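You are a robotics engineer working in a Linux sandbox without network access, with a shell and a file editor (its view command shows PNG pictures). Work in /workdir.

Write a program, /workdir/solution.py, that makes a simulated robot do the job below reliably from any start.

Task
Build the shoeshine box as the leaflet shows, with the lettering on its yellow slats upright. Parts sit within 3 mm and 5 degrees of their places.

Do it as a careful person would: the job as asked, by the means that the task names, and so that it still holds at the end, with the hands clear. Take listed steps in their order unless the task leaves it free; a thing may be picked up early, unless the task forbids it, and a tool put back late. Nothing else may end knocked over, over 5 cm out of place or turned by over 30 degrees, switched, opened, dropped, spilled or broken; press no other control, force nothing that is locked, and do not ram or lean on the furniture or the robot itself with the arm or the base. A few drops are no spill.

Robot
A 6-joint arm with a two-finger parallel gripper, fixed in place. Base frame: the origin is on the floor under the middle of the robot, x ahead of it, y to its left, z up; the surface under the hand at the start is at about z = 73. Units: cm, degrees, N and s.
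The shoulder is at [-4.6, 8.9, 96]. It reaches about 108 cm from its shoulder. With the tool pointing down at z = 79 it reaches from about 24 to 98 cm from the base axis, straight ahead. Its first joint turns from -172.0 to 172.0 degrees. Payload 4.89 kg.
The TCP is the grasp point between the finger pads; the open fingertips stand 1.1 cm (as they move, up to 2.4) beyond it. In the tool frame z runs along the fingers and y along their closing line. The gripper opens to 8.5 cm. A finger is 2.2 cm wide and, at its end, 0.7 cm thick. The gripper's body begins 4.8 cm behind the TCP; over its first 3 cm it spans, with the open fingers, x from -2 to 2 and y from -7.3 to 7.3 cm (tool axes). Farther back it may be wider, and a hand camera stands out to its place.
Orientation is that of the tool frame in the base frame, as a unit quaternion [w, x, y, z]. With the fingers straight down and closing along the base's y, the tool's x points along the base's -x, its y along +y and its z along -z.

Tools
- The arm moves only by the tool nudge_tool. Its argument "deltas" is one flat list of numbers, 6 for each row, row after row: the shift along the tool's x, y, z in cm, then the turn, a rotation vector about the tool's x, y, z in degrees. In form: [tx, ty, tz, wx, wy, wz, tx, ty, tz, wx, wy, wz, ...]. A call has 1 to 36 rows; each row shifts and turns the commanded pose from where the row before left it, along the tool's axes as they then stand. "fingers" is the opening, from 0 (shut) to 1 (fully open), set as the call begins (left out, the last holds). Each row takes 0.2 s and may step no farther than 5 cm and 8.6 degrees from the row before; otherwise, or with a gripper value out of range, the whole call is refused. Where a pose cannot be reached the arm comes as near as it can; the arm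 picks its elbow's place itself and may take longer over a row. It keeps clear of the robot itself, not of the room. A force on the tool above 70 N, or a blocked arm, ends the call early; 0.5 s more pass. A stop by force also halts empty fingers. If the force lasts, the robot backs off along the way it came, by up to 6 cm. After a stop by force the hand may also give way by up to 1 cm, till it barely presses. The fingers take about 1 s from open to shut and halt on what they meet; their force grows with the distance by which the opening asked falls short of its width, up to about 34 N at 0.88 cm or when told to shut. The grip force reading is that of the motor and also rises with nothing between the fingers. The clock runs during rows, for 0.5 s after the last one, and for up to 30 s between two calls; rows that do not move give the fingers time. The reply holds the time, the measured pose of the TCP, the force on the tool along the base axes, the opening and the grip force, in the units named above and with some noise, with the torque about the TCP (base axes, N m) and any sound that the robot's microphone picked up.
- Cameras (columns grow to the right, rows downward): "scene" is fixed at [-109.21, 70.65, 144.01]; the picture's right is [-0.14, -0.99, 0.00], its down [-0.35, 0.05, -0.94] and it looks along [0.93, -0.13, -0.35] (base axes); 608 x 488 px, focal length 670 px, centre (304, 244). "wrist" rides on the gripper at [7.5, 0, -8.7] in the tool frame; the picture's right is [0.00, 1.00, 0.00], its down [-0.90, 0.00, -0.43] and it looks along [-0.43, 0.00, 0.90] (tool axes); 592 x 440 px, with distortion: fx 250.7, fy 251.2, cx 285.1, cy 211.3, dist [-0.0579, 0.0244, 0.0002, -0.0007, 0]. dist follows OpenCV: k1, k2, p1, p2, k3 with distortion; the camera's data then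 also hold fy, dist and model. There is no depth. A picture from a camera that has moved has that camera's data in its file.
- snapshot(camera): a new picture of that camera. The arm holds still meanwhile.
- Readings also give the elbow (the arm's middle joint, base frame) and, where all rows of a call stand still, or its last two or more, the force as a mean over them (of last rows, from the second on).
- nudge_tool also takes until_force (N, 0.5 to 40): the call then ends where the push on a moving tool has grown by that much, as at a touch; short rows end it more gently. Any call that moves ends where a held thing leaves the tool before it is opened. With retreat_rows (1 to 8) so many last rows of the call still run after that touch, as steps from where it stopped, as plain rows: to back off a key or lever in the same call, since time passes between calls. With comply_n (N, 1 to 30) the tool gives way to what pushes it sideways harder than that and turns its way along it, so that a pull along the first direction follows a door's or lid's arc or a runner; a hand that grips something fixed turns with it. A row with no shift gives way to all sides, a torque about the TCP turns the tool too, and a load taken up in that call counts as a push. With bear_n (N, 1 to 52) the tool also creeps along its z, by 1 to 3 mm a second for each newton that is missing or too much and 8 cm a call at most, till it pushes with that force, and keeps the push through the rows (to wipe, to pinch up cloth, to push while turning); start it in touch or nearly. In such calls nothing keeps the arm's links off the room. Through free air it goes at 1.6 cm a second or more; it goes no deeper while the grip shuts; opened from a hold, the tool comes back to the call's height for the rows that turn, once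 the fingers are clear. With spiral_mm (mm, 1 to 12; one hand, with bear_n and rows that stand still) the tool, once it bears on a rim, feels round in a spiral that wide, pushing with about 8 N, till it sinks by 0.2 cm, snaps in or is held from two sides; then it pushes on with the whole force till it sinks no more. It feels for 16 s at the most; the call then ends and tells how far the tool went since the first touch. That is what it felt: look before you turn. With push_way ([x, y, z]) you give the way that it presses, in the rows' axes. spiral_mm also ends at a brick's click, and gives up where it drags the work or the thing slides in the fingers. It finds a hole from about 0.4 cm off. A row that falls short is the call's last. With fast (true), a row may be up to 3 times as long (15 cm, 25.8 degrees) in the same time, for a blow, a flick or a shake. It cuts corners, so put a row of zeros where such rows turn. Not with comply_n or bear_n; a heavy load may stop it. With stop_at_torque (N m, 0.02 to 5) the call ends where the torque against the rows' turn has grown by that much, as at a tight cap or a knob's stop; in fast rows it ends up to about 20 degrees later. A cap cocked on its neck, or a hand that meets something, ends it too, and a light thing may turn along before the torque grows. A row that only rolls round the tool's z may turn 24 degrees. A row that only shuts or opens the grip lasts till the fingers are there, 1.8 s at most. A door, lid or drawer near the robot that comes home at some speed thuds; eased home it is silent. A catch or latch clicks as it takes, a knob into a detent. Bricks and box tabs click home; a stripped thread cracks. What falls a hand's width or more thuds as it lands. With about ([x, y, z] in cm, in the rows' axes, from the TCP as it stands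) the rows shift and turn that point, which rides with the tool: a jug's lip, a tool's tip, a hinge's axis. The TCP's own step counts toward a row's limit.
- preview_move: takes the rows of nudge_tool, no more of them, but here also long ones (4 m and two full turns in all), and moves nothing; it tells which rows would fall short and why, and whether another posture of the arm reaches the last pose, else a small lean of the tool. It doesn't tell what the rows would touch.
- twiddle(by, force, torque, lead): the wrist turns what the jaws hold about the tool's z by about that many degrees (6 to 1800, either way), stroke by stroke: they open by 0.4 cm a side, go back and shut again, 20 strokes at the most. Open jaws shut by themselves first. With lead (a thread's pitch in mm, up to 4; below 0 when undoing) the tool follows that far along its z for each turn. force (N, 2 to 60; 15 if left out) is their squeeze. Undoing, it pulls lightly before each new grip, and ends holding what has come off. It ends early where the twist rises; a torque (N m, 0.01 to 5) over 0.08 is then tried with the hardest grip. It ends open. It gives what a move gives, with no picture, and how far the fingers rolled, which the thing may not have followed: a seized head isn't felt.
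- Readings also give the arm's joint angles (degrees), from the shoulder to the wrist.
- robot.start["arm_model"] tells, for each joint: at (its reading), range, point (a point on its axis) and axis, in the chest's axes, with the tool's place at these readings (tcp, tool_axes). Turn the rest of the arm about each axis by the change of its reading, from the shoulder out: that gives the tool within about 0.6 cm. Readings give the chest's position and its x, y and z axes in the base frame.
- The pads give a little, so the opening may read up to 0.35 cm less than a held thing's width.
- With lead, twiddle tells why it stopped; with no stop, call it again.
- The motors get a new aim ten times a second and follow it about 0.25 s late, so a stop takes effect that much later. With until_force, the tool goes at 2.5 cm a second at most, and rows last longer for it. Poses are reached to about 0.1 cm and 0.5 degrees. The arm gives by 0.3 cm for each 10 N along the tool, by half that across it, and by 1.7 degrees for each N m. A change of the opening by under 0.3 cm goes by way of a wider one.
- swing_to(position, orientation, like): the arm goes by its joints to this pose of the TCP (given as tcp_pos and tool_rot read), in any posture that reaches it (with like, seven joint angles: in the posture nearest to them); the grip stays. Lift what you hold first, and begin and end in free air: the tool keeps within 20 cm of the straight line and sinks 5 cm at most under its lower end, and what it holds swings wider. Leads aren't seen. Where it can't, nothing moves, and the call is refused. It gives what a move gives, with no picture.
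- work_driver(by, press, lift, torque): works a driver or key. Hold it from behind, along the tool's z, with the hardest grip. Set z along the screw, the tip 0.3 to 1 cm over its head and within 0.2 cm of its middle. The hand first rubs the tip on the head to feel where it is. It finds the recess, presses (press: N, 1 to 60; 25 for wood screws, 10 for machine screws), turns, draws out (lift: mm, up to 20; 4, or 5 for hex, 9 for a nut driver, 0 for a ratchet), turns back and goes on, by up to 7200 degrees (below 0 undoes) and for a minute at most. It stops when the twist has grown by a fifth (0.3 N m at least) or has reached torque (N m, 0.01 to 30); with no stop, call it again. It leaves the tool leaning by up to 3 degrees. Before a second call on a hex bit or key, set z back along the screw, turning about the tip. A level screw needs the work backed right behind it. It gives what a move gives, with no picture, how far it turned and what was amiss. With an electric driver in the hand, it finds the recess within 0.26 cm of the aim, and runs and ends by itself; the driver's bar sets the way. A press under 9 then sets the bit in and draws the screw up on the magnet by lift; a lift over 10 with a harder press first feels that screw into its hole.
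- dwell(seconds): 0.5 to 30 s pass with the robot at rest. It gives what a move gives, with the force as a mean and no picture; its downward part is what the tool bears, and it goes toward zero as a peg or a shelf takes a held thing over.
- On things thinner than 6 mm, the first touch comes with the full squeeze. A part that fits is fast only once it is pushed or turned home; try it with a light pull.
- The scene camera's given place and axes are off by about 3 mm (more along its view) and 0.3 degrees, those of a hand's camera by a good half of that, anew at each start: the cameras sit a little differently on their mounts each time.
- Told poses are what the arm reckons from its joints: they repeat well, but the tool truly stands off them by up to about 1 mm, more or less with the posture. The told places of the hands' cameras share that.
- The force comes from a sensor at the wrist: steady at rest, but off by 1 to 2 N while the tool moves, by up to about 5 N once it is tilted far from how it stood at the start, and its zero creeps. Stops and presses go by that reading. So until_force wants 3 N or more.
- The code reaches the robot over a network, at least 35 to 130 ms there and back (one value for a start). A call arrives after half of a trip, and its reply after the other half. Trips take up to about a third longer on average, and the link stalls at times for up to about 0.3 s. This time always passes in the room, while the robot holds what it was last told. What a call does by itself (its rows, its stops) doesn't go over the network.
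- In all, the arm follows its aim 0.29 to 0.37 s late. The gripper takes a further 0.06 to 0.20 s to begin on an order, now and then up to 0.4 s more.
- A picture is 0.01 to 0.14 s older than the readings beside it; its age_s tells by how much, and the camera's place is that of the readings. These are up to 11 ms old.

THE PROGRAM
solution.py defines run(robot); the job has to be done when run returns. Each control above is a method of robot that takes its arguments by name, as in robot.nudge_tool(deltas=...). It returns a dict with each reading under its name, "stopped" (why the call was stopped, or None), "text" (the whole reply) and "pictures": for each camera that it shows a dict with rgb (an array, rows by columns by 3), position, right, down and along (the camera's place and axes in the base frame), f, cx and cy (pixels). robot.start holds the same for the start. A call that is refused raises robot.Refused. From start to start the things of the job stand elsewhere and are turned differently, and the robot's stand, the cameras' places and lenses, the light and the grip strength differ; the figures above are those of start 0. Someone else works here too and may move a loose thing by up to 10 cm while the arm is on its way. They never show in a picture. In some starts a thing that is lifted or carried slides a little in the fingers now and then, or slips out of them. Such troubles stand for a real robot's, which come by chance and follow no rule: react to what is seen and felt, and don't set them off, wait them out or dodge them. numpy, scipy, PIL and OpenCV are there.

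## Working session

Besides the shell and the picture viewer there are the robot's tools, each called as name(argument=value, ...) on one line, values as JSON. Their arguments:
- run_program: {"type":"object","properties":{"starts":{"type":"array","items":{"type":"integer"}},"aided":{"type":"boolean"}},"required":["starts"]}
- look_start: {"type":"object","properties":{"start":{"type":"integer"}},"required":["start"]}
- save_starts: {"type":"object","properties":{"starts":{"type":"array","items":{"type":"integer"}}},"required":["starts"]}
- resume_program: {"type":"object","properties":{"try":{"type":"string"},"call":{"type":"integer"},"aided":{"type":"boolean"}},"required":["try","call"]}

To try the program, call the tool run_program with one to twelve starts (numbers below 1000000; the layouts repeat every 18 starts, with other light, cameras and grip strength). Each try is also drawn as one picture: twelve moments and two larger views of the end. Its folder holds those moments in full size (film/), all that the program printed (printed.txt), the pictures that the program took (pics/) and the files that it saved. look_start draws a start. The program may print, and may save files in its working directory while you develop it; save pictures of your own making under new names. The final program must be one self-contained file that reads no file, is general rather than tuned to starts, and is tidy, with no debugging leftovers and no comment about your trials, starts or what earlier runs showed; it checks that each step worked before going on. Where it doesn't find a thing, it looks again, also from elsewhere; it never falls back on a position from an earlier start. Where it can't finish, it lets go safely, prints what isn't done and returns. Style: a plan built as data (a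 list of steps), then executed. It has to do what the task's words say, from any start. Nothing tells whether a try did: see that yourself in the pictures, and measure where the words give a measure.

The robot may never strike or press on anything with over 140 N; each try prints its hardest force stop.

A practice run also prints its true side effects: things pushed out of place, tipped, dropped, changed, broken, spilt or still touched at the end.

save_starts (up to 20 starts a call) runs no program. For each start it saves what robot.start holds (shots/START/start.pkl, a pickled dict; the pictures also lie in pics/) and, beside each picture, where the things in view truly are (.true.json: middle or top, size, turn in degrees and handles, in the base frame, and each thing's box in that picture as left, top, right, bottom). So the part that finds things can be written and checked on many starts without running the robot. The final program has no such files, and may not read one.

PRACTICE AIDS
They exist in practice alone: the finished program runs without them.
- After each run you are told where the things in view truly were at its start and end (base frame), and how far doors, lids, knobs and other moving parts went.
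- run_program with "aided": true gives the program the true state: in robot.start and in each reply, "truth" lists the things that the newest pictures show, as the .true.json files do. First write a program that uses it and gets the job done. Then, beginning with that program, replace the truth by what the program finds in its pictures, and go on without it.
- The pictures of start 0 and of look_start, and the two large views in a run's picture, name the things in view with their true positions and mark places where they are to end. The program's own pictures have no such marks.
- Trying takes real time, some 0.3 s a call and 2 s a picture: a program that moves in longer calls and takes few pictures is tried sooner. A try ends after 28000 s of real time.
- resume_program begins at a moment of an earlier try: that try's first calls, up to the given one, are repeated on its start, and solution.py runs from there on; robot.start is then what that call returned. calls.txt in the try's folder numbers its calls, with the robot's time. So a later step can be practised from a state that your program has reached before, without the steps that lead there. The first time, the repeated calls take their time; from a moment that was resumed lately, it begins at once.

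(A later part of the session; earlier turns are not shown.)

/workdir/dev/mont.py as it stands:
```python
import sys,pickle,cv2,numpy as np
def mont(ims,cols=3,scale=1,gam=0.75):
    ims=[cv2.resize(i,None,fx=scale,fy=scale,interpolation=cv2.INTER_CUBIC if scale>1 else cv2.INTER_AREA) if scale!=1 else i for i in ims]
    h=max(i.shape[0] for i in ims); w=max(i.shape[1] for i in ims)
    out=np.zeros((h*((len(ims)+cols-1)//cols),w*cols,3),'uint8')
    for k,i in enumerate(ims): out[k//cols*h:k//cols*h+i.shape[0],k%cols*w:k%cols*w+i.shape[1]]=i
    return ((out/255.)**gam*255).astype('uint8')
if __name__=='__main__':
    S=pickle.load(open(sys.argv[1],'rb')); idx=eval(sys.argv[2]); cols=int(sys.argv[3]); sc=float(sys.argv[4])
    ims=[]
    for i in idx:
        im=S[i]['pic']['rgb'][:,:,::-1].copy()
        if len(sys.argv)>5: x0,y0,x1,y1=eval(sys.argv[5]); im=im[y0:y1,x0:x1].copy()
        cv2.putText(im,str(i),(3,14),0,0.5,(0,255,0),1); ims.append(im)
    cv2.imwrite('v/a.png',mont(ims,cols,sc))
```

run_program(starts=[4,18,19,20,21,23], aided=true)

```text
start 4: the program ran to its end; ended at 105 s after 73 calls; force stops 0; side effects: none; picture: runs/006_start4/film.png
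truly, at the start (base frame, cm): floor board middle [33.1, 36.0, 73.8], turned 39.0 degrees; end panel middle [42.9, 20.4, 81.4], turned -45.0 degrees; end panel middle [48.2, 15.1, 81.4], turned -45.0 degrees; yellow slat middle [20.4, 46.7, 74.7], turned 49.0 degrees; notched slat middle [8.9, 58.7, 75.2], turned 45.0 degrees; yellow slat middle [12.4, 52.5, 75.2], turned 49.0 degrees; notched slat middle [5.9, 65.8, 74.7], turned 43.0 degrees; divider middle [54.7, 33.9, 77.6], turned -45.0 degrees; divider middle [58.1, 30.5, 77.6], turned -45.0 degrees; divider middle [61.5, 27.2, 77.6], turned -45.0 degrees; top board middle [2.6, 69.8, 75.1], turned 45.0 degrees; sole tread middle [43.3, 52.7, 74.2], turned -46.0 degrees; heel tread middle [16.1, 82.9, 74.6], turned 111.0 degrees; leaflet middle [59.6, 61.2, 86.3], turned -45.0 degrees
truly, at the end (base frame, cm): floor board middle [33.1, 36.0, 73.8], turned 39.0 degrees; end panel middle [42.9, 20.4, 81.4], turned -45.0 degrees; end panel middle [48.2, 15.1, 81.4], turned -45.0 degrees; yellow slat middle [20.4, 46.7, 74.7], turned 49.0 degrees; notched slat middle [8.9, 58.7, 75.2], turned 45.0 degrees; yellow slat middle [12.4, 52.5, 75.2], turned 49.0 degrees; notched slat middle [5.9, 65.8, 74.7], turned 43.0 degrees; divider middle [54.7, 33.9, 77.6], turned -45.0 degrees; divider middle [58.1, 30.5, 77.6], turned -45.0 degrees; divider middle [61.5, 27.2, 77.6], turned -45.0 degrees; top board middle [2.6, 69.8, 75.1], turned 45.0 degrees; sole tread middle [43.3, 52.7, 74.2], turned -46.0 degrees; heel tread middle [16.1, 82.9, 74.6], turned 111.0 degrees; leaflet middle [59.6, 61.2, 86.3], turned -45.0 degrees

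start 18: the program ran to its end; ended at 37 s after 23 calls; force stops 0; side effects: none; picture: runs/006_start18/film.png
truly, at the start (base frame, cm): floor board middle [48.4, 39.8, 73.8], turned 125.0 degrees; end panel middle [60.5, 23.9, 81.4], turned -45.0 degrees; end panel middle [65.8, 18.6, 81.4], turned -45.0 degrees; yellow slat middle [35.7, 51.2, 73.4], turned 34.0 degrees; notched slat middle [30.1, 62.9, 75.2], turned 46.0 degrees; yellow slat middle [30.3, 57.0, 75.2], turned 45.0 degrees; notched slat middle [23.7, 65.7, 75.2], turned 45.0 degrees; divider middle [72.4, 37.5, 77.6], turned -45.0 degrees; divider middle [75.8, 34.1, 77.6], turned -45.0 degrees; divider middle [79.2, 30.7, 77.6], turned -45.0 degrees; top board middle [20.3, 73.3, 75.1], turned 45.0 degrees; sole tread middle [49.0, 64.7, 74.3], turned -74.0 degrees; heel tread middle [59.9, 55.9, 74.5], turned -124.0 degrees
truly, at the end (base frame, cm): floor board middle [48.4, 39.8, 73.8], turned 125.0 degrees; end panel middle [60.5, 23.9, 81.4], turned -45.0 degrees; end panel middle [65.8, 18.6, 81.4], turned -45.0 degrees; yellow slat middle [35.7, 51.2, 73.4], turned 34.0 degrees; notched slat middle [30.1, 62.9, 75.2], turned 46.0 degrees; yellow slat middle [30.3, 57.0, 75.2], turned 45.0 degrees; notched slat middle [23.7, 65.7, 75.2], turned 45.0 degrees; divider middle [72.4, 37.5, 77.6], turned -45.0 degrees; divider middle [75.8, 34.1, 77.6], turned -45.0 degrees; divider middle [79.2, 30.7, 77.6], turned -45.0 degrees; top board middle [20.3, 73.3, 75.1], turned 45.0 degrees; sole tread middle [49.0, 64.7, 74.3], turned -74.0 degrees; heel tread middle [59.9, 55.9, 74.5], turned -124.0 degrees; leaflet middle [70.8, 71.2, 86.3], turned -42.0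 degrees

start 19: the program ran to its end; ended at 39 s after 23 calls; force stops 0; side effects: none; picture: runs/006_start19/film.png
truly, at the start (base frame, cm): floor board middle [35.4, 47.4, 73.8], turned 166.0 degrees; end panel middle [46.4, 23.9, 81.4], turned -45.0 degrees; end panel middle [51.7, 18.6, 81.4], turned -45.0 degrees; yellow slat middle [19.1, 56.2, 75.2], turned 45.0 degrees; notched slat middle [12.7, 62.5, 75.2], turned 45.0 degrees; yellow slat middle [15.9, 59.4, 75.2], turned 45.0 degrees; notched slat middle [9.5, 65.7, 75.2], turned 45.0 degrees; divider middle [58.3, 37.5, 77.6], turned -45.0 degrees; divider middle [61.7, 34.1, 77.6], turned -45.0 degrees; divider middle [65.1, 30.7, 77.6], turned -45.0 degrees; top board middle [0.5, 76.5, 74.6], turned 9.0 degrees; sole tread middle [31.4, 78.4, 74.3], turned 70.0 degrees; heel tread middle [21.7, 85.7, 74.5], turned 168.0 degrees
truly, at the end (base frame, cm): floor board middle [35.4, 47.4, 73.8], turned 166.0 degrees; end panel middle [46.4, 23.9, 81.4], turned -45.0 degrees; end panel middle [51.7, 18.6, 81.4], turned -45.0 degrees; yellow slat middle [19.1, 56.2, 75.2], turned 45.0 degrees; notched slat middle [12.7, 62.5, 75.2], turned 45.0 degrees; yellow slat middle [15.9, 59.4, 75.2], turned 45.0 degrees; notched slat middle [9.5, 65.7, 75.2], turned 45.0 degrees; divider middle [58.3, 37.5, 77.6], turned -45.0 degrees; divider middle [61.7, 34.1, 77.6], turned -45.0 degrees; divider middle [65.1, 30.7, 77.6], turned -45.0 degrees; top board middle [0.5, 76.5, 74.6], turned 9.0 degrees; sole tread middle [31.4, 78.4, 74.3], turned 70.0 degrees; heel tread middle [21.7, 85.7, 74.5], turned 168.0 degrees; leaflet middle [66.7, 60.3, 86.3], turned -57.0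 degrees

start 20: the program ran to its end; ended at 36 s after 23 calls; force stops 0; side effects: none; picture: runs/006_start20/film.png
truly, at the start (base frame, cm): floor board middle [42.3, 45.9, 73.8], turned 162.0 degrees; end panel middle [57.0, 27.4, 81.4], turned -45.0 degrees; end panel middle [62.3, 22.1, 81.4], turned -45.0 degrees; yellow slat middle [29.7, 59.7, 75.2], turned 45.0 degrees; notched slat middle [23.3, 66.1, 75.2], turned 45.0 degrees; yellow slat middle [26.5, 62.9, 75.2], turned 45.0 degrees; notched slat middle [20.1, 69.3, 75.2], turned 45.0 degrees; divider middle [68.9, 41.0, 77.6], turned -45.0 degrees; divider middle [72.3, 37.6, 77.6], turned -45.0 degrees; divider middle [75.7, 34.2, 77.6], turned -45.0 degrees; top board middle [8.4, 75.9, 74.7], turned 4.0 degrees; sole tread middle [42.1, 74.1, 74.5], turned -45.0 degrees; heel tread middle [50.0, 66.6, 74.5], turned -119.0 degrees
truly, at the end (base frame, cm): floor board middle [42.3, 45.9, 73.8], turned 162.0 degrees; end panel middle [57.0, 27.4, 81.4], turned -45.0 degrees; end panel middle [62.3, 22.1, 81.4], turned -45.0 degrees; yellow slat middle [29.7, 59.7, 75.2], turned 45.0 degrees; notched slat middle [23.3, 66.1, 75.2], turned 45.0 degrees; yellow slat middle [26.5, 62.9, 75.2], turned 45.0 degrees; notched slat middle [20.1, 69.3, 75.2], turned 45.0 degrees; divider middle [68.9, 41.0, 77.6], turned -45.0 degrees; divider middle [72.3, 37.6, 77.6], turned -45.0 degrees; divider middle [75.7, 34.2, 77.6], turned -45.0 degrees; top board middle [8.4, 75.9, 74.7], turned 4.0 degrees; sole tread middle [42.1, 74.1, 74.5], turned -45.0 degrees; heel tread middle [50.0, 66.6, 74.5], turned -119.0 degrees; leaflet middle [73.8, 71.6, 86.3], turned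 -48.0 degrees

start 21: the program ran to its end; ended at 38 s after 23 calls; force stops 0; side effects: none; picture: runs/006_start21/film.png
truly, at the start (base frame, cm): floor board middle [45.5, 50.9, 73.8], turned 176.0 degrees; end panel middle [60.5, 31.0, 81.4], turned -45.0 degrees; end panel middle [65.8, 25.7, 81.4], turned -45.0 degrees; yellow slat middle [33.2, 63.3, 75.2], turned 45.0 degrees; notched slat middle [26.8, 69.6, 75.2], turned 45.0 degrees; yellow slat middle [29.0, 65.5, 75.2], turned 45.0 degrees; notched slat middle [23.7, 72.8, 75.2], turned 45.0 degrees; divider middle [72.4, 44.5, 77.6], turned -45.0 degrees; divider middle [75.8, 41.2, 77.6], turned -45.0 degrees; divider middle [79.2, 37.8, 77.6], turned -45.0 degrees; top board middle [13.2, 82.5, 74.4], turned 36.0 degrees; sole tread middle [48.7, 78.4, 74.2], turned 136.0 degrees; heel tread middle [39.1, 93.6, 74.5], turned -91.0 degrees
truly, at the end (base frame, cm): floor board middle [45.5, 50.9, 73.8], turned 176.0 degrees; end panel middle [60.5, 31.0, 81.4], turned -45.0 degrees; end panel middle [65.8, 25.7, 81.4], turned -45.0 degrees; yellow slat middle [33.2, 63.3, 75.2], turned 45.0 degrees; notched slat middle [26.8, 69.6, 75.2], turned 45.0 degrees; yellow slat middle [29.0, 65.5, 75.2], turned 45.0 degrees; notched slat middle [23.7, 72.8, 75.2], turned 45.0 degrees; divider middle [72.4, 44.5, 77.6], turned -45.0 degrees; divider middle [75.8, 41.2, 77.6], turned -45.0 degrees; divider middle [79.2, 37.8, 77.6], turned -45.0 degrees; top board middle [13.2, 82.5, 74.4], turned 36.0 degrees; sole tread middle [48.7, 78.4, 74.2], turned 136.0 degrees; heel tread middle [39.1, 93.6, 74.5], turned -91.0 degrees; leaflet middle [76.2, 77.3, 86.3],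 turned -45.0 degrees

start 23: the program ran to its end; ended at 40 s after 23 calls; force stops 0; side effects: none; picture: runs/006_start23/film.png
truly, at the start (base frame, cm): floor board middle [55.8, 45.3, 73.8], turned 54.0 degrees; end panel middle [60.5, 23.9, 81.4], turned -45.0 degrees; end panel middle [65.8, 18.6, 81.4], turned -45.0 degrees; yellow slat middle [34.2, 49.8, 74.7], turned 31.0 degrees; notched slat middle [26.8, 62.5, 75.2], turned 45.0 degrees; yellow slat middle [30.0, 62.4, 75.2], turned 45.0 degrees; notched slat middle [20.5, 67.2, 74.7], turned 45.0 degrees; divider middle [72.4, 37.5, 77.6], turned -45.0 degrees; divider middle [75.8, 34.1, 77.6], turned -45.0 degrees; divider middle [79.2, 30.7, 77.6], turned -45.0 degrees; top board middle [13.4, 75.2, 73.7], turned -135.0 degrees; sole tread middle [49.7, 70.6, 74.2], turned 142.0 degrees; heel tread middle [33.3, 85.4, 74.5], turned 20.0 degrees
truly, at the end (base frame, cm): floor board middle [55.8, 45.3, 73.8], turned 54.0 degrees; end panel middle [60.5, 23.9, 81.4], turned -45.0 degrees; end panel middle [65.8, 18.6, 81.4], turned -45.0 degrees; yellow slat middle [34.2, 49.8, 74.7], turned 31.0 degrees; notched slat middle [26.8, 62.5, 75.2], turned 45.0 degrees; yellow slat middle [30.0, 62.4, 75.2], turned 45.0 degrees; notched slat middle [20.5, 67.2, 74.7], turned 45.0 degrees; divider middle [72.4, 37.5, 77.6], turned -45.0 degrees; divider middle [75.8, 34.1, 77.6], turned -45.0 degrees; divider middle [79.2, 30.7, 77.6], turned -45.0 degrees; top board middle [13.4, 75.2, 73.7], turned -135.0 degrees; sole tread middle [49.7, 70.6, 74.2], turned 142.0 degrees; heel tread middle [33.3, 85.4, 74.5], turned 20.0 degrees; leaflet middle [70.6, 71.4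, 86.3], turned -46.0 degrees
```

```bash
cd /workdir; ls runs; cat runs/*6_start4/log.txt
```

```text
002_start4
003_start4
004_start4
005_start4
006_start18
006_start19
006_start20
006_start21
006_start23
006_start4
40 0 [ 0.05 -0.13  0.  ] [ 0.15 -0.07  0.13] [24.8, 7.8, 0.0, 111.1, 119.1, 89.8, -15.3]
40 1 [0.03 0.01 0.03] [-0.32 -0.12 -0.38] [25.2, 8.0, 0.0, 110.8, 118.7, 90.3, -14.4]
40 2 [ 0.02 -0.02 -0.07] [ 0.15 -0.07  0.13] [24.9, 7.9, 0.0, 111.1, 119.2, 89.8, -15.2]
40 3 [-0.09 -0.04  0.03] [0.21 0.44 0.13] [24.9, 7.9, 0.0, 110.8, 118.4, 89.7, -15.2]
40 4 [-0.    0.07  0.05] [-0.32 -0.12  0.13] [25.3, 8.0, 0.0, 110.7, 118.7, 90.3, -14.8]
40 d [ 0.02 -0.01 -0.06] [ 0.15 -0.07 -0.38] [25.0, 8.6, 0.0, 111.9, 120.7, 89.9, -14.7]
40 d [ 0.02 -0.01 -0.02] [ 0.15 -0.07 -0.38] [25.0, 9.3, 0.0, 112.7, 122.2, 89.9, -14.6]
40 d [ 0.04 -0.01  0.  ] [ 0.15 -0.07 -0.38] [25.0, 10.1, 0.0, 113.4, 123.7, 89.9, -14.6]
45 0 [ 0.04 -0.12  0.04] [-0.06 -0.1  -0.25] [32.0, 18.0, 0.0, 98.0, 116.2, 90.1, -82.8]
45 1 [ 0.02 -0.01  0.05] [-0.03 -0.25  0.42] [32.1, 18.1, 0.0, 97.9, 116.1, 90.1, -83.2]
45 2 [-0.08 -0.04 -0.06] [-0.07  0.32 -0.19] [32.1, 18.2, 0.0, 97.8, 115.7, 89.9, -82.8]
45 3 [ 0.04  0.02 -0.01] [-0.07  0.32 -0.19] [32.0, 18.3, 0.0, 97.5, 115.6, 89.9, -82.8]
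45 4 [-0.07 -0.02  0.01] [ 0.39 -0.25  0.42] [32.0, 17.8, 0.0, 98.4, 116.7, 89.7, -83.4]
45 d [ 0.03 -0.01  0.01] [ 0.07 -0.32 -0.19] [32.1, 18.7, 0.0, 98.8, 117.7, 90.2, -82.7]
45 d [ 0.03 -0.02  0.  ] [-0.03 -0.25 -0.19] [32.1, 19.4, 0.0, 99.5, 119.1, 90.2, -82.7]
45 d [ 0.04 -0.04  0.06] [-0.03 -0.25 -0.19] [32.1, 20.0, 0.0, 100.2, 120.4, 90.2, -82.7]
50 0 [ 0.03 -0.11  0.15] [ 0.12 -0.1  -0.02] [38.2, 25.5, 0.0, 87.1, 112.7, 90.0, 28.2]
50 1 [ 0.02  0.   -0.06] [ 0.12 -0.1  -0.02] [38.3, 25.7, 0.0, 87.1, 113.0, 90.0, 28.2]
50 2 [-0.03  0.01 -0.01] [-0.36  0.2  -0.02] [38.3, 25.8, 0.0, 86.6, 112.1, 90.1, 28.3]
50 3 [ 0.05  0.02 -0.01] [ 0.21  0.25 -0.02] [38.2, 25.7, 0.0, 86.9, 112.6, 89.7, 28.1]
50 4 [-0.06  0.01  0.11] [-0.2  -0.36 -0.02] [38.5, 25.6, 0.0, 87.0, 112.7, 90.4, 28.4]
50 d [ 0.01 -0.08 -0.04] [ 0.33  0.14 -0.02] [38.1, 26.2, 0.0, 87.9, 114.1, 89.7, 28.1]
50 d [-0.01 -0.06 -0.01] [ 0.21  0.25 -0.02] [38.1, 26.7, 0.0, 88.6, 115.3, 89.7, 28.1]
50 d [-0.01 -0.06 -0.01] [ 0.21  0.25 -0.02] [38.1, 27.3, 0.0, 89.3, 116.6, 89.7, 28.1]
40 0 [-0.07 -0.08  0.13] [ 0.21 -0.15 -0.17] [25.8, 11.5, 0.0, 106.4, 118.2, 89.9, -134.0]
40 1 [ 0.06  0.03 -0.1 ] [-0.3   0.29 -0.17] [26.0, 12.1, 0.0, 105.8, 117.5, 90.2, -133.9]
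40 2 [-0.06 -0.06  0.06] [ 0.21 -0.15  0.3 ] [25.8, 11.5, 0.0, 106.5, 118.3, 89.9, -134.5]
40 3 [0.07 0.05 0.04] [-0.27 -0.19 -0.15] [26.1, 11.9, 0.0, 106.0, 118.0, 90.4, -133.7]
40 4 [-0.03 -0.03 -0.04] [ 0.17  0.32 -0.15] [25.7, 11.8, 0.0, 106.2, 117.8, 89.7, -134.1]
40 d [ 0.05 -0.01  0.  ] [ 0.21 -0.15  0.3 ] [25.8, 12.4, 0.0, 107.2, 119.8, 89.9, -134.5]
40 d [ 0.04 -0.    0.04] [ 0.32 -0.17  0.3 ] [25.8, 13.1, 0.0, 107.9, 121.3, 89.9, -134.5]
40 d [ 0.03 -0.03  0.01] [ 0.21 -0.15  0.3 ] [25.8, 13.9, 0.0, 108.7, 122.8, 89.9, -134.5]
44 0 [ 0.01 -0.13  0.18] [ 0.15 -0.05 -0.1 ] [32.8, 30.6, 0.0, 79.2, 109.9, 89.9, -21.0]
44 1 [-0.   -0.04 -0.04] [ 0.15 -0.05 -0.1 ] [32.9, 30.7, 0.0, 79.2, 110.2, 89.9, -21.0]
44 2 [-0.03  0.05  0.09] [-0.41 -0.21 -0.1 ] [33.1, 30.9, 0.0, 78.7, 109.6, 90.4, -20.8]
44 3 [-0.02 -0.04 -0.03] [ 0.2   0.36 -0.1 ] [32.8, 30.9, 0.0, 78.9, 109.5, 89.7, -21.1]
44 4 [ 0.05 -0.03 -0.04] [ 0.15 -0.05 -0.1 ] [32.9, 30.8, 0.0, 79.1, 110.1, 89.9, -21.0]
44 d [-0.02  0.07  0.07] [-0.31 -0.16  0.41] [33.1, 31.4, 0.0, 79.5, 110.9, 90.4, -21.2]
44 d [0.08 0.05 0.02] [-0.31 -0.16  0.41] [33.1, 32.0, 0.0, 80.2, 112.1, 90.4, -21.3]
44 d [-0.    0.04  0.09] [-0.31 -0.16  0.41] [33.1, 32.4, 0.0, 80.9, 113.3, 90.4, -21.3]
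```

run_program(starts=[24,25,26,27,28,29,30,31,32,33,34,35], aided=true)

```text
start 24: the program ran to its end; ended at 41 s after 23 calls; force stops 0; side effects: none; picture: runs/007_start24/film.png
truly, at the start (base frame, cm): floor board middle [46.4, 33.0, 73.8], turned -33.0 degrees; end panel middle [60.5, 16.8, 81.4], turned -45.0 degrees; end panel middle [65.8, 11.5, 81.4], turned -45.0 degrees; yellow slat middle [34.5, 45.0, 73.4], turned 47.0 degrees; notched slat middle [25.5, 56.6, 75.2], turned 46.0 degrees; yellow slat middle [31.6, 51.3, 75.2], turned 44.0 degrees; notched slat middle [23.7, 58.7, 75.2], turned 45.0 degrees; divider middle [72.4, 30.4, 77.6], turned -45.0 degrees; divider middle [75.8, 27.0, 77.6], turned -45.0 degrees; divider middle [79.2, 23.6, 77.6], turned -45.0 degrees; top board middle [13.5, 70.7, 74.5], turned 161.0 degrees; sole tread middle [40.8, 82.2, 74.2], turned -50.0 degrees; heel tread middle [55.7, 71.6, 74.5], turned -164.0 degrees
truly, at the end (base frame, cm): floor board middle [46.4, 33.0, 73.8], turned -33.0 degrees; end panel middle [60.5, 16.8, 81.4], turned -45.0 degrees; end panel middle [65.8, 11.5, 81.4], turned -45.0 degrees; yellow slat middle [34.5, 45.0, 73.4], turned 47.0 degrees; notched slat middle [25.5, 56.6, 75.2], turned 46.0 degrees; yellow slat middle [31.6, 51.3, 75.2], turned 44.0 degrees; notched slat middle [23.7, 58.7, 75.2], turned 45.0 degrees; divider middle [72.4, 30.4, 77.6], turned -45.0 degrees; divider middle [75.8, 27.0, 77.6], turned -45.0 degrees; divider middle [79.2, 23.6, 77.6], turned -45.0 degrees; top board middle [13.5, 70.7, 74.5], turned 161.0 degrees; sole tread middle [40.8, 82.2, 74.2], turned -50.0 degrees; heel tread middle [55.7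, 71.6, 74.5], turned -164.0 degrees

start 25: the program ran to its end; ended at 36 s after 23 calls; force stops 0; side effects: none; picture: runs/007_start25/film.png
truly, at the start (base frame, cm): floor board middle [29.4, 41.0, 73.8], turned 145.0 degrees; end panel middle [46.4, 23.9, 81.4], turned -45.0 degrees; end panel middle [51.7, 18.6, 81.4], turned -45.0 degrees; yellow slat middle [19.1, 56.2, 75.2], turned 45.0 degrees; notched slat middle [12.7, 62.5, 75.2], turned 45.0 degrees; yellow slat middle [15.9, 59.4, 75.2], turned 45.0 degrees; notched slat middle [5.9, 67.0, 74.2], turned 44.0 degrees; divider middle [58.3, 37.5, 77.6], turned -45.0 degrees; divider middle [61.7, 34.1, 77.6], turned -45.0 degrees; divider middle [65.1, 30.7, 77.6], turned -45.0 degrees; top board middle [6.1, 73.4, 75.1], turned 44.0 degrees; sole tread middle [40.0, 58.6, 74.2], turned -67.0 degrees; heel tread middle [28.8, 88.3, 74.5], turned -42.0 degrees
truly, at the end (base frame, cm): floor board middle [29.4, 41.0, 73.8], turned 145.0 degrees; end panel middle [46.4, 23.9, 81.4], turned -45.0 degrees; end panel middle [51.7, 18.6, 81.4], turned -45.0 degrees; yellow slat middle [19.1, 56.2, 75.2], turned 45.0 degrees; notched slat middle [12.7, 62.5, 75.2], turned 45.0 degrees; yellow slat middle [15.9, 59.4, 75.2], turned 45.0 degrees; notched slat middle [5.9, 67.0, 74.2], turned 44.0 degrees; divider middle [58.3, 37.5, 77.6], turned -45.0 degrees; divider middle [61.7, 34.1, 77.6], turned -45.0 degrees; divider middle [65.1, 30.7, 77.6], turned -45.0 degrees; top board middle [6.1, 73.4, 75.1], turned 44.0 degrees; sole tread middle [40.0, 58.6, 74.2], turned -67.0 degrees; heel tread middle [28.8, 88.3, 74.5], turned -42.0 degrees; leaflet middle [67.1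, 63.3, 86.3], turned -36.0 degrees

start 26: the program ran to its end; ended at 39 s after 23 calls; force stops 0; side effects: none; picture: runs/007_start26/film.png
truly, at the start (base frame, cm): floor board middle [43.7, 49.0, 73.8], turned 142.0 degrees; end panel middle [49.9, 27.4, 81.4], turned -45.0 degrees; end panel middle [55.2, 22.1, 81.4], turned -45.0 degrees; yellow slat middle [28.6, 58.8, 73.4], turned 57.0 degrees; notched slat middle [15.9, 63.0, 75.2], turned 45.0 degrees; yellow slat middle [19.4, 62.9, 75.2], turned 45.0 degrees; notched slat middle [9.1, 70.0, 74.7], turned 41.0 degrees; divider middle [61.8, 41.0, 77.6], turned -45.0 degrees; divider middle [65.2, 37.6, 77.6], turned -45.0 degrees; divider middle [68.6, 34.2, 77.6], turned -45.0 degrees; top board middle [3.0, 81.3, 73.7], turned 34.0 degrees; sole tread middle [35.0, 74.1, 74.5], turned -45.0 degrees; heel tread middle [40.4, 87.1, 74.5], turned 26.0 degrees
truly, at the end (base frame, cm): floor board middle [43.7, 49.0, 73.8], turned 142.0 degrees; end panel middle [49.9, 27.4, 81.4], turned -45.0 degrees; end panel middle [55.2, 22.1, 81.4], turned -45.0 degrees; yellow slat middle [28.6, 58.8, 73.4], turned 57.0 degrees; notched slat middle [15.9, 63.0, 75.2], turned 45.0 degrees; yellow slat middle [19.4, 62.9, 75.2], turned 45.0 degrees; notched slat middle [9.1, 70.0, 74.7], turned 41.0 degrees; divider middle [61.8, 41.0, 77.6], turned -45.0 degrees; divider middle [65.2, 37.6, 77.6], turned -45.0 degrees; divider middle [68.6, 34.2, 77.6], turned -45.0 degrees; top board middle [3.0, 81.3, 73.7], turned 34.0 degrees; sole tread middle [35.0, 74.1, 74.5], turned -45.0 degrees; heel tread middle [40.4, 87.1, 74.5], turned 26.0 degrees; leaflet middle [66.5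, 73.0, 86.3], turned -44.0 degrees

start 27: the program ran to its end; ended at 41 s after 23 calls; force stops 0; side effects: none; picture: runs/007_start27/film.png
truly, at the start (base frame, cm): floor board middle [42.1, 45.9, 73.8], turned 113.0 degrees; end panel middle [53.5, 31.0, 81.4], turned -45.0 degrees; end panel middle [58.8, 25.7, 81.4], turned -45.0 degrees; yellow slat middle [31.7, 62.4, 73.4], turned 50.0 degrees; notched slat middle [19.8, 69.6, 75.2], turned 45.0 degrees; yellow slat middle [25.3, 66.2, 75.2], turned 44.0 degrees; notched slat middle [16.6, 72.8, 75.2], turned 45.0 degrees; divider middle [65.3, 44.5, 77.6], turned -45.0 degrees; divider middle [68.7, 41.2, 77.6], turned -45.0 degrees; divider middle [72.1, 37.8, 77.6], turned -45.0 degrees; top board middle [5.0, 79.7, 74.4], turned 80.0 degrees; sole tread middle [38.6, 77.7, 74.5], turned -45.0 degrees; heel tread middle [34.2, 90.9, 74.5], turned -178.0 degrees
truly, at the end (base frame, cm): floor board middle [42.1, 45.9, 73.8], turned 113.0 degrees; end panel middle [53.5, 31.0, 81.4], turned -45.0 degrees; end panel middle [58.8, 25.7, 81.4], turned -45.0 degrees; yellow slat middle [31.7, 62.4, 73.4], turned 50.0 degrees; notched slat middle [19.8, 69.6, 75.2], turned 45.0 degrees; yellow slat middle [25.3, 66.2, 75.2], turned 44.0 degrees; notched slat middle [16.6, 72.8, 75.2], turned 45.0 degrees; divider middle [65.3, 44.5, 77.6], turned -45.0 degrees; divider middle [68.7, 41.2, 77.6], turned -45.0 degrees; divider middle [72.1, 37.8, 77.6], turned -45.0 degrees; top board middle [5.0, 79.7, 74.4], turned 80.0 degrees; sole tread middle [38.6, 77.7, 74.5], turned -45.0 degrees; heel tread middle [34.2, 90.9, 74.5], turned -178.0 degrees; leaflet middle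 [65.8, 78.2, 86.3], turned -54.0 degrees

start 28: the program ran to its end; ended at 37 s after 23 calls; force stops 0; side effects: none; picture: runs/007_start28/film.png
truly, at the start (base frame, cm): floor board middle [45.0, 37.6, 73.8], turned -140.0 degrees; end panel middle [53.5, 16.8, 81.4], turned -45.0 degrees; end panel middle [58.8, 11.5, 81.4], turned -45.0 degrees; yellow slat middle [33.2, 46.6, 74.7], turned 38.0 degrees; notched slat middle [19.8, 55.5, 75.2], turned 45.0 degrees; yellow slat middle [22.9, 52.3, 75.2], turned 45.0 degrees; notched slat middle [16.6, 58.7, 75.2], turned 45.0 degrees; divider middle [65.3, 30.4, 77.6], turned -45.0 degrees; divider middle [68.7, 27.0, 77.6], turned -45.0 degrees; divider middle [72.1, 23.6, 77.6], turned -45.0 degrees; top board middle [13.2, 66.3, 75.1], turned 45.0 degrees; sole tread middle [38.6, 63.5, 74.5], turned -45.0 degrees; heel tread middle [37.6, 84.6, 74.5], turned -148.0 degrees; leaflet middle [71.0, 56.4, 86.3], turned -42.0 degrees
truly, at the end (base frame, cm): floor board middle [45.0, 37.6, 73.8], turned -140.0 degrees; end panel middle [53.5, 16.8, 81.4], turned -45.0 degrees; end panel middle [58.8, 11.5, 81.4], turned -45.0 degrees; yellow slat middle [33.2, 46.6, 74.7], turned 38.0 degrees; notched slat middle [19.8, 55.5, 75.2], turned 45.0 degrees; yellow slat middle [22.9, 52.3, 75.2], turned 45.0 degrees; notched slat middle [16.6, 58.7, 75.2], turned 45.0 degrees; divider middle [65.3, 30.4, 77.6], turned -45.0 degrees; divider middle [68.7, 27.0, 77.6], turned -45.0 degrees; divider middle [72.1, 23.6, 77.6], turned -45.0 degrees; top board middle [13.2, 66.3, 75.1], turned 45.0 degrees; sole tread middle [38.6, 63.5, 74.5], turned -45.0 degrees; heel tread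 middle [37.6, 84.6, 74.5], turned -148.0 degrees; leaflet middle [71.0, 56.4, 86.3], turned -42.0 degrees

start 29: the program ran to its end; ended at 38 s after 23 calls; force stops 0; side effects: none; picture: runs/007_start29/film.png
truly, at the start (base frame, cm): floor board middle [45.7, 32.4, 73.8], turned -147.0 degrees; end panel middle [57.0, 13.3, 81.4], turned -45.0 degrees; end panel middle [62.3, 8.0, 81.4], turned -45.0 degrees; yellow slat middle [32.4, 42.1, 74.7], turned 41.0 degrees; notched slat middle [23.3, 51.9, 75.2], turned 45.0 degrees; yellow slat middle [29.0, 48.8, 75.2], turned 45.0 degrees; notched slat middle [20.1, 55.1, 75.2], turned 45.0 degrees; divider middle [68.9, 26.9, 77.6], turned -45.0 degrees; divider middle [72.3, 23.5, 77.6], turned -45.0 degrees; divider middle [75.7, 20.1, 77.6], turned -45.0 degrees; top board middle [16.8, 62.7, 75.1], turned 45.0 degrees; sole tread middle [42.1, 60.0, 74.5], turned -45.0 degrees; heel tread middle [15.6, 77.8, 74.5], turned 77.0 degrees
truly, at the end (base frame, cm): floor board middle [45.7, 32.4, 73.8], turned -147.0 degrees; end panel middle [57.0, 13.3, 81.4], turned -45.0 degrees; end panel middle [62.3, 8.0, 81.4], turned -45.0 degrees; yellow slat middle [32.4, 42.1, 74.7], turned 41.0 degrees; notched slat middle [23.3, 51.9, 75.2], turned 45.0 degrees; yellow slat middle [29.0, 48.8, 75.2], turned 45.0 degrees; notched slat middle [20.1, 55.1, 75.2], turned 45.0 degrees; divider middle [68.9, 26.9, 77.6], turned -45.0 degrees; divider middle [72.3, 23.5, 77.6], turned -45.0 degrees; divider middle [75.7, 20.1, 77.6], turned -45.0 degrees; top board middle [16.8, 62.7, 75.1], turned 45.0 degrees; sole tread middle [42.1, 60.0, 74.5], turned -45.0 degrees; heel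 tread middle [15.6, 77.8, 74.5], turned 77.0 degrees; leaflet middle [76.0, 54.2, 86.3], turned -47.0 degrees

start 30: the program ran to its end; ended at 37 s after 23 calls; force stops 0; side effects: none; picture: runs/007_start30/film.png
truly, at the start (base frame, cm): floor board middle [43.7, 40.2, 73.8], turned 55.0 degrees; end panel middle [46.4, 23.9, 81.4], turned -45.0 degrees; end panel middle [51.7, 18.6, 81.4], turned -45.0 degrees; yellow slat middle [32.6, 55.8, 74.7], turned 70.0 degrees; notched slat middle [14.5, 61.5, 75.2], turned 45.0 degrees; yellow slat middle [18.3, 58.8, 75.2], turned 49.0 degrees; notched slat middle [5.4, 66.5, 73.4], turned 45.0 degrees; divider middle [58.3, 37.5, 77.6], turned -45.0 degrees; divider middle [61.7, 34.1, 77.6], turned -45.0 degrees; divider middle [65.1, 30.7, 77.6], turned -45.0 degrees; top board middle [-2.7, 77.9, 73.7], turned -91.0 degrees; sole tread middle [28.4, 80.1, 74.2], turned -48.0 degrees; heel tread middle [35.1, 90.1, 74.5], turned 73.0 degrees
truly, at the end (base frame, cm): floor board middle [43.7, 40.2, 73.8], turned 55.0 degrees; end panel middle [46.4, 23.9, 81.4], turned -45.0 degrees; end panel middle [51.7, 18.6, 81.4], turned -45.0 degrees; yellow slat middle [32.6, 55.8, 74.7], turned 70.0 degrees; notched slat middle [14.5, 61.5, 75.2], turned 45.0 degrees; yellow slat middle [18.3, 58.8, 75.2], turned 49.0 degrees; notched slat middle [5.4, 66.5, 73.4], turned 45.0 degrees; divider middle [58.3, 37.5, 77.6], turned -45.0 degrees; divider middle [61.7, 34.1, 77.6], turned -45.0 degrees; divider middle [65.1, 30.7, 77.6], turned -45.0 degrees; top board middle [-2.7, 77.9, 73.7], turned -91.0 degrees; sole tread middle [28.4, 80.1, 74.2], turned -48.0 degrees; heel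 tread middle [35.1, 90.1, 74.5], turned 73.0 degrees; leaflet middle [63.9, 64.5, 86.3], turned -56.0 degrees

start 31: the program ran to its end; ended at 37 s after 23 calls; force stops 0; side effects: none; picture: runs/007_start31/film.png
truly, at the start (base frame, cm): floor board middle [43.4, 48.3, 73.8], turned -28.0 degrees; end panel middle [46.4, 23.9, 81.4], turned -45.0 degrees; end panel middle [51.7, 18.6, 81.4], turned -45.0 degrees; yellow slat middle [21.6, 53.3, 74.7], turned 54.0 degrees; notched slat middle [12.4, 59.9, 75.2], turned 45.0 degrees; yellow slat middle [17.9, 58.9, 75.3], turned 46.0 degrees; notched slat middle [9.5, 65.7, 75.2], turned 45.0 degrees; divider middle [58.3, 37.5, 77.6], turned -45.0 degrees; divider middle [61.7, 34.1, 77.6], turned -45.0 degrees; divider middle [65.1, 30.7, 77.6], turned -45.0 degrees; top board middle [5.5, 78.8, 74.9], turned -172.0 degrees; sole tread middle [31.5, 70.6, 74.5], turned -45.0 degrees; heel tread middle [37.8, 83.8, 74.5], turned 87.0 degrees; leaflet middle [67.5, 61.0, 86.3], turned -37.0 degrees
truly, at the end (base frame, cm): floor board middle [43.4, 48.3, 73.8], turned -28.0 degrees; end panel middle [46.4, 23.9, 81.4], turned -45.0 degrees; end panel middle [51.7, 18.6, 81.4], turned -45.0 degrees; yellow slat middle [21.6, 53.3, 74.7], turned 54.0 degrees; notched slat middle [12.4, 59.9, 75.2], turned 45.0 degrees; yellow slat middle [17.9, 58.9, 75.3], turned 46.0 degrees; notched slat middle [9.5, 65.7, 75.2], turned 45.0 degrees; divider middle [58.3, 37.5, 77.6], turned -45.0 degrees; divider middle [61.7, 34.1, 77.6], turned -45.0 degrees; divider middle [65.1, 30.7, 77.6], turned -45.0 degrees; top board middle [5.5, 78.8, 74.9], turned -172.0 degrees; sole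 tread middle [31.5, 70.6, 74.5], turned -45.0 degrees; heel tread middle [37.8, 83.8, 74.5], turned 87.0 degrees; leaflet middle [67.5, 61.0, 86.3], turned -37.0 degrees

start 32: the program ran to its end; ended at 40 s after 23 calls; force stops 0; side effects: none; picture: runs/007_start32/film.png
truly, at the start (base frame, cm): floor board middle [43.8, 42.2, 73.8], turned -152.0 degrees; end panel middle [46.4, 23.9, 81.4], turned -45.0 degrees; end panel middle [51.7, 18.6, 81.4], turned -45.0 degrees; yellow slat middle [30.6, 54.9, 74.7], turned 61.0 degrees; notched slat middle [12.7, 62.5, 75.2], turned 45.0 degrees; yellow slat middle [15.9, 59.4, 75.2], turned 45.0 degrees; notched slat middle [9.5, 65.7, 75.2], turned 45.0 degrees; divider middle [58.3, 37.5, 77.6], turned -45.0 degrees; divider middle [61.7, 34.1, 77.6], turned -45.0 degrees; divider middle [65.1, 30.7, 77.6], turned -45.0 degrees; top board middle [5.4, 79.9, 74.4], turned 47.0 degrees; sole tread middle [31.5, 70.6, 74.5], turned -45.0 degrees; heel tread middle [25.9, 84.2, 74.5], turned -11.0 degrees
truly, at the end (base frame, cm): floor board middle [43.8, 42.2, 73.8], turned -152.0 degrees; end panel middle [46.4, 23.9, 81.4], turned -45.0 degrees; end panel middle [51.7, 18.6, 81.4], turned -45.0 degrees; yellow slat middle [30.6, 54.9, 74.7], turned 61.0 degrees; notched slat middle [12.7, 62.5, 75.2], turned 45.0 degrees; yellow slat middle [15.9, 59.4, 75.2], turned 45.0 degrees; notched slat middle [9.5, 65.7, 75.2], turned 45.0 degrees; divider middle [58.3, 37.5, 77.6], turned -45.0 degrees; divider middle [61.7, 34.1, 77.6], turned -45.0 degrees; divider middle [65.1, 30.7, 77.6], turned -45.0 degrees; top board middle [5.4, 79.9, 74.4], turned 47.0 degrees;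 sole tread middle [31.5, 70.6, 74.5], turned -45.0 degrees; heel tread middle [25.9, 84.2, 74.5], turned -11.0 degrees; leaflet middle [58.7, 69.6, 86.3], turned -44.0 degrees

start 33: the program ran to its end; ended at 39 s after 23 calls; force stops 0; side effects: none; picture: runs/007_start33/film.png
truly, at the start (base frame, cm): floor board middle [40.2, 54.9, 73.8], turned -38.0 degrees; end panel middle [49.9, 34.5, 81.4], turned -45.0 degrees; end panel middle [55.2, 29.2, 81.4], turned -45.0 degrees; yellow slat middle [22.6, 66.8, 75.2], turned 45.0 degrees; notched slat middle [16.2, 73.2, 75.2], turned 45.0 degrees; yellow slat middle [19.6, 70.1, 75.2], turned 45.0 degrees; notched slat middle [10.3, 78.3, 73.6], turned 45.0 degrees; divider middle [61.8, 48.1, 77.6], turned -45.0 degrees; divider middle [65.2, 44.7, 77.6], turned -45.0 degrees; divider middle [68.6, 41.3, 77.6], turned -45.0 degrees; top board middle [15.9, 93.1, 74.7], turned -147.0 degrees; sole tread middle [35.0, 81.2, 74.5], turned -45.0 degrees; heel tread middle [38.5, 91.0, 74.5], turned 18.0 degrees
truly, at the end (base frame, cm): floor board middle [40.2, 54.9, 73.8], turned -38.0 degrees; end panel middle [49.9, 34.5, 81.4], turned -45.0 degrees; end panel middle [55.2, 29.2, 81.4], turned -45.0 degrees; yellow slat middle [22.6, 66.8, 75.2], turned 45.0 degrees; notched slat middle [16.2, 73.2, 75.2], turned 45.0 degrees; yellow slat middle [19.6, 70.1, 75.2], turned 45.0 degrees; notched slat middle [10.3, 78.3, 73.6], turned 45.0 degrees; divider middle [61.8, 48.1, 77.6], turned -45.0 degrees; divider middle [65.2, 44.7, 77.6], turned -45.0 degrees; divider middle [68.6, 41.3, 77.6], turned -45.0 degrees; top board middle [15.9, 93.1, 74.7], turned -147.0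 degrees; sole tread middle [35.0, 81.2, 74.5], turned -45.0 degrees; heel tread middle [38.5, 91.0, 74.5], turned 18.0 degrees; leaflet middle [71.8, 70.9, 86.3], turned -57.0 degrees

start 34: the program ran to its end; ended at 38 s after 23 calls; force stops 0; side effects: none; picture: runs/007_start34/film.png
truly, at the start (base frame, cm): floor board middle [44.5, 42.1, 73.8], turned 149.0 degrees; end panel middle [53.5, 23.9, 81.4], turned -45.0 degrees; end panel middle [58.8, 18.6, 81.4], turned -45.0 degrees; yellow slat middle [28.4, 52.9, 74.7], turned 45.0 degrees; notched slat middle [21.4, 61.5, 75.2], turned 46.0 degrees; yellow slat middle [22.9, 59.4, 75.2], turned 45.0 degrees; notched slat middle [16.6, 65.7, 75.2], turned 45.0 degrees; divider middle [65.3, 37.5, 77.6], turned -45.0 degrees; divider middle [68.7, 34.1, 77.6], turned -45.0 degrees; divider middle [72.1, 30.7, 77.6], turned -45.0 degrees; top board middle [7.7, 79.3, 74.6], turned -76.0 degrees; sole tread middle [38.6, 70.6, 74.5], turned -45.0 degrees; heel tread middle [28.5, 80.7, 74.8], turned -45.0 degrees
truly, at the end (base frame, cm): floor board middle [44.5, 42.1, 73.8], turned 149.0 degrees; end panel middle [53.5, 23.9, 81.4], turned -45.0 degrees; end panel middle [58.8, 18.6, 81.4], turned -45.0 degrees; yellow slat middle [28.4, 52.9, 74.7], turned 45.0 degrees; notched slat middle [21.4, 61.5, 75.2], turned 46.0 degrees; yellow slat middle [22.9, 59.4, 75.2], turned 45.0 degrees; notched slat middle [16.6, 65.7, 75.2], turned 45.0 degrees; divider middle [65.3, 37.5, 77.6], turned -45.0 degrees; divider middle [68.7, 34.1, 77.6], turned -45.0 degrees; divider middle [72.1, 30.7, 77.6], turned -45.0 degrees; top board middle [7.7, 79.3, 74.6], turned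 -76.0 degrees; sole tread middle [38.6, 70.6, 74.5], turned -45.0 degrees; heel tread middle [28.5, 80.7, 74.8], turned -45.0 degrees; leaflet middle [70.1, 64.0, 86.3], turned -35.0 degrees

start 35: the program ran to its end; ended at 37 s after 23 calls; force stops 0; side effects: none; picture: runs/007_start35/film.png
truly, at the start (base frame, cm): floor board middle [38.8, 41.1, 73.8], turned 31.0 degrees; end panel middle [42.9, 20.4, 81.4], turned -45.0 degrees; end panel middle [48.2, 15.1, 81.4], turned -45.0 degrees; yellow slat middle [19.4, 48.3, 74.7], turned 23.0 degrees; notched slat middle [9.2, 59.0, 75.2], turned 45.0 degrees; yellow slat middle [12.7, 53.1, 75.2], turned 42.0 degrees; notched slat middle [6.0, 62.2, 75.2], turned 45.0 degrees; divider middle [54.7, 33.9, 77.6], turned -45.0 degrees; divider middle [58.1, 30.5, 77.6], turned -45.0 degrees; divider middle [61.5, 27.2, 77.6], turned -45.0 degrees; top board middle [-2.3, 67.2, 75.1], turned -153.0 degrees; sole tread middle [21.7, 69.7, 74.3], turned -66.0 degrees; heel tread middle [16.9, 83.6, 74.5], turned 176.0 degrees; leaflet middle [57.0, 64.7, 86.3], turned -45.0 degrees
truly, at the end (base frame, cm): floor board middle [38.8, 41.1, 73.8], turned 31.0 degrees; end panel middle [42.9, 20.4, 81.4], turned -45.0 degrees; end panel middle [48.2, 15.1, 81.4], turned -45.0 degrees; yellow slat middle [19.4, 48.3, 74.7], turned 23.0 degrees; notched slat middle [9.2, 59.0, 75.2], turned 45.0 degrees; yellow slat middle [12.7, 53.1, 75.2], turned 42.0 degrees; notched slat middle [6.0, 62.2, 75.2], turned 45.0 degrees; divider middle [54.7, 33.9, 77.6], turned -45.0 degrees; divider middle [58.1, 30.5, 77.6], turned -45.0 degrees; divider middle [61.5, 27.2, 77.6], turned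 -45.0 degrees; top board middle [-2.3, 67.2, 75.1], turned -153.0 degrees; sole tread middle [21.7, 69.7, 74.3], turned -66.0 degrees; heel tread middle [16.9, 83.6, 74.5], turned 176.0 degrees; leaflet middle [57.0, 64.7, 86.3], turned -45.0 degrees
```

```bash
cd /workdir; for d in runs/00[67]_start*; do cp $d/shots.pkl data/s${d##*start}.pkl; done; df -h . | tail -1; du -sh runs; python3 dev/mont.py data/s26.pkl "range(1,13)" 4 0.75 "(0,0,592,380)"
```

```text
/dev/vda        252G  2.0G   80G   3% /
391M	runs
```

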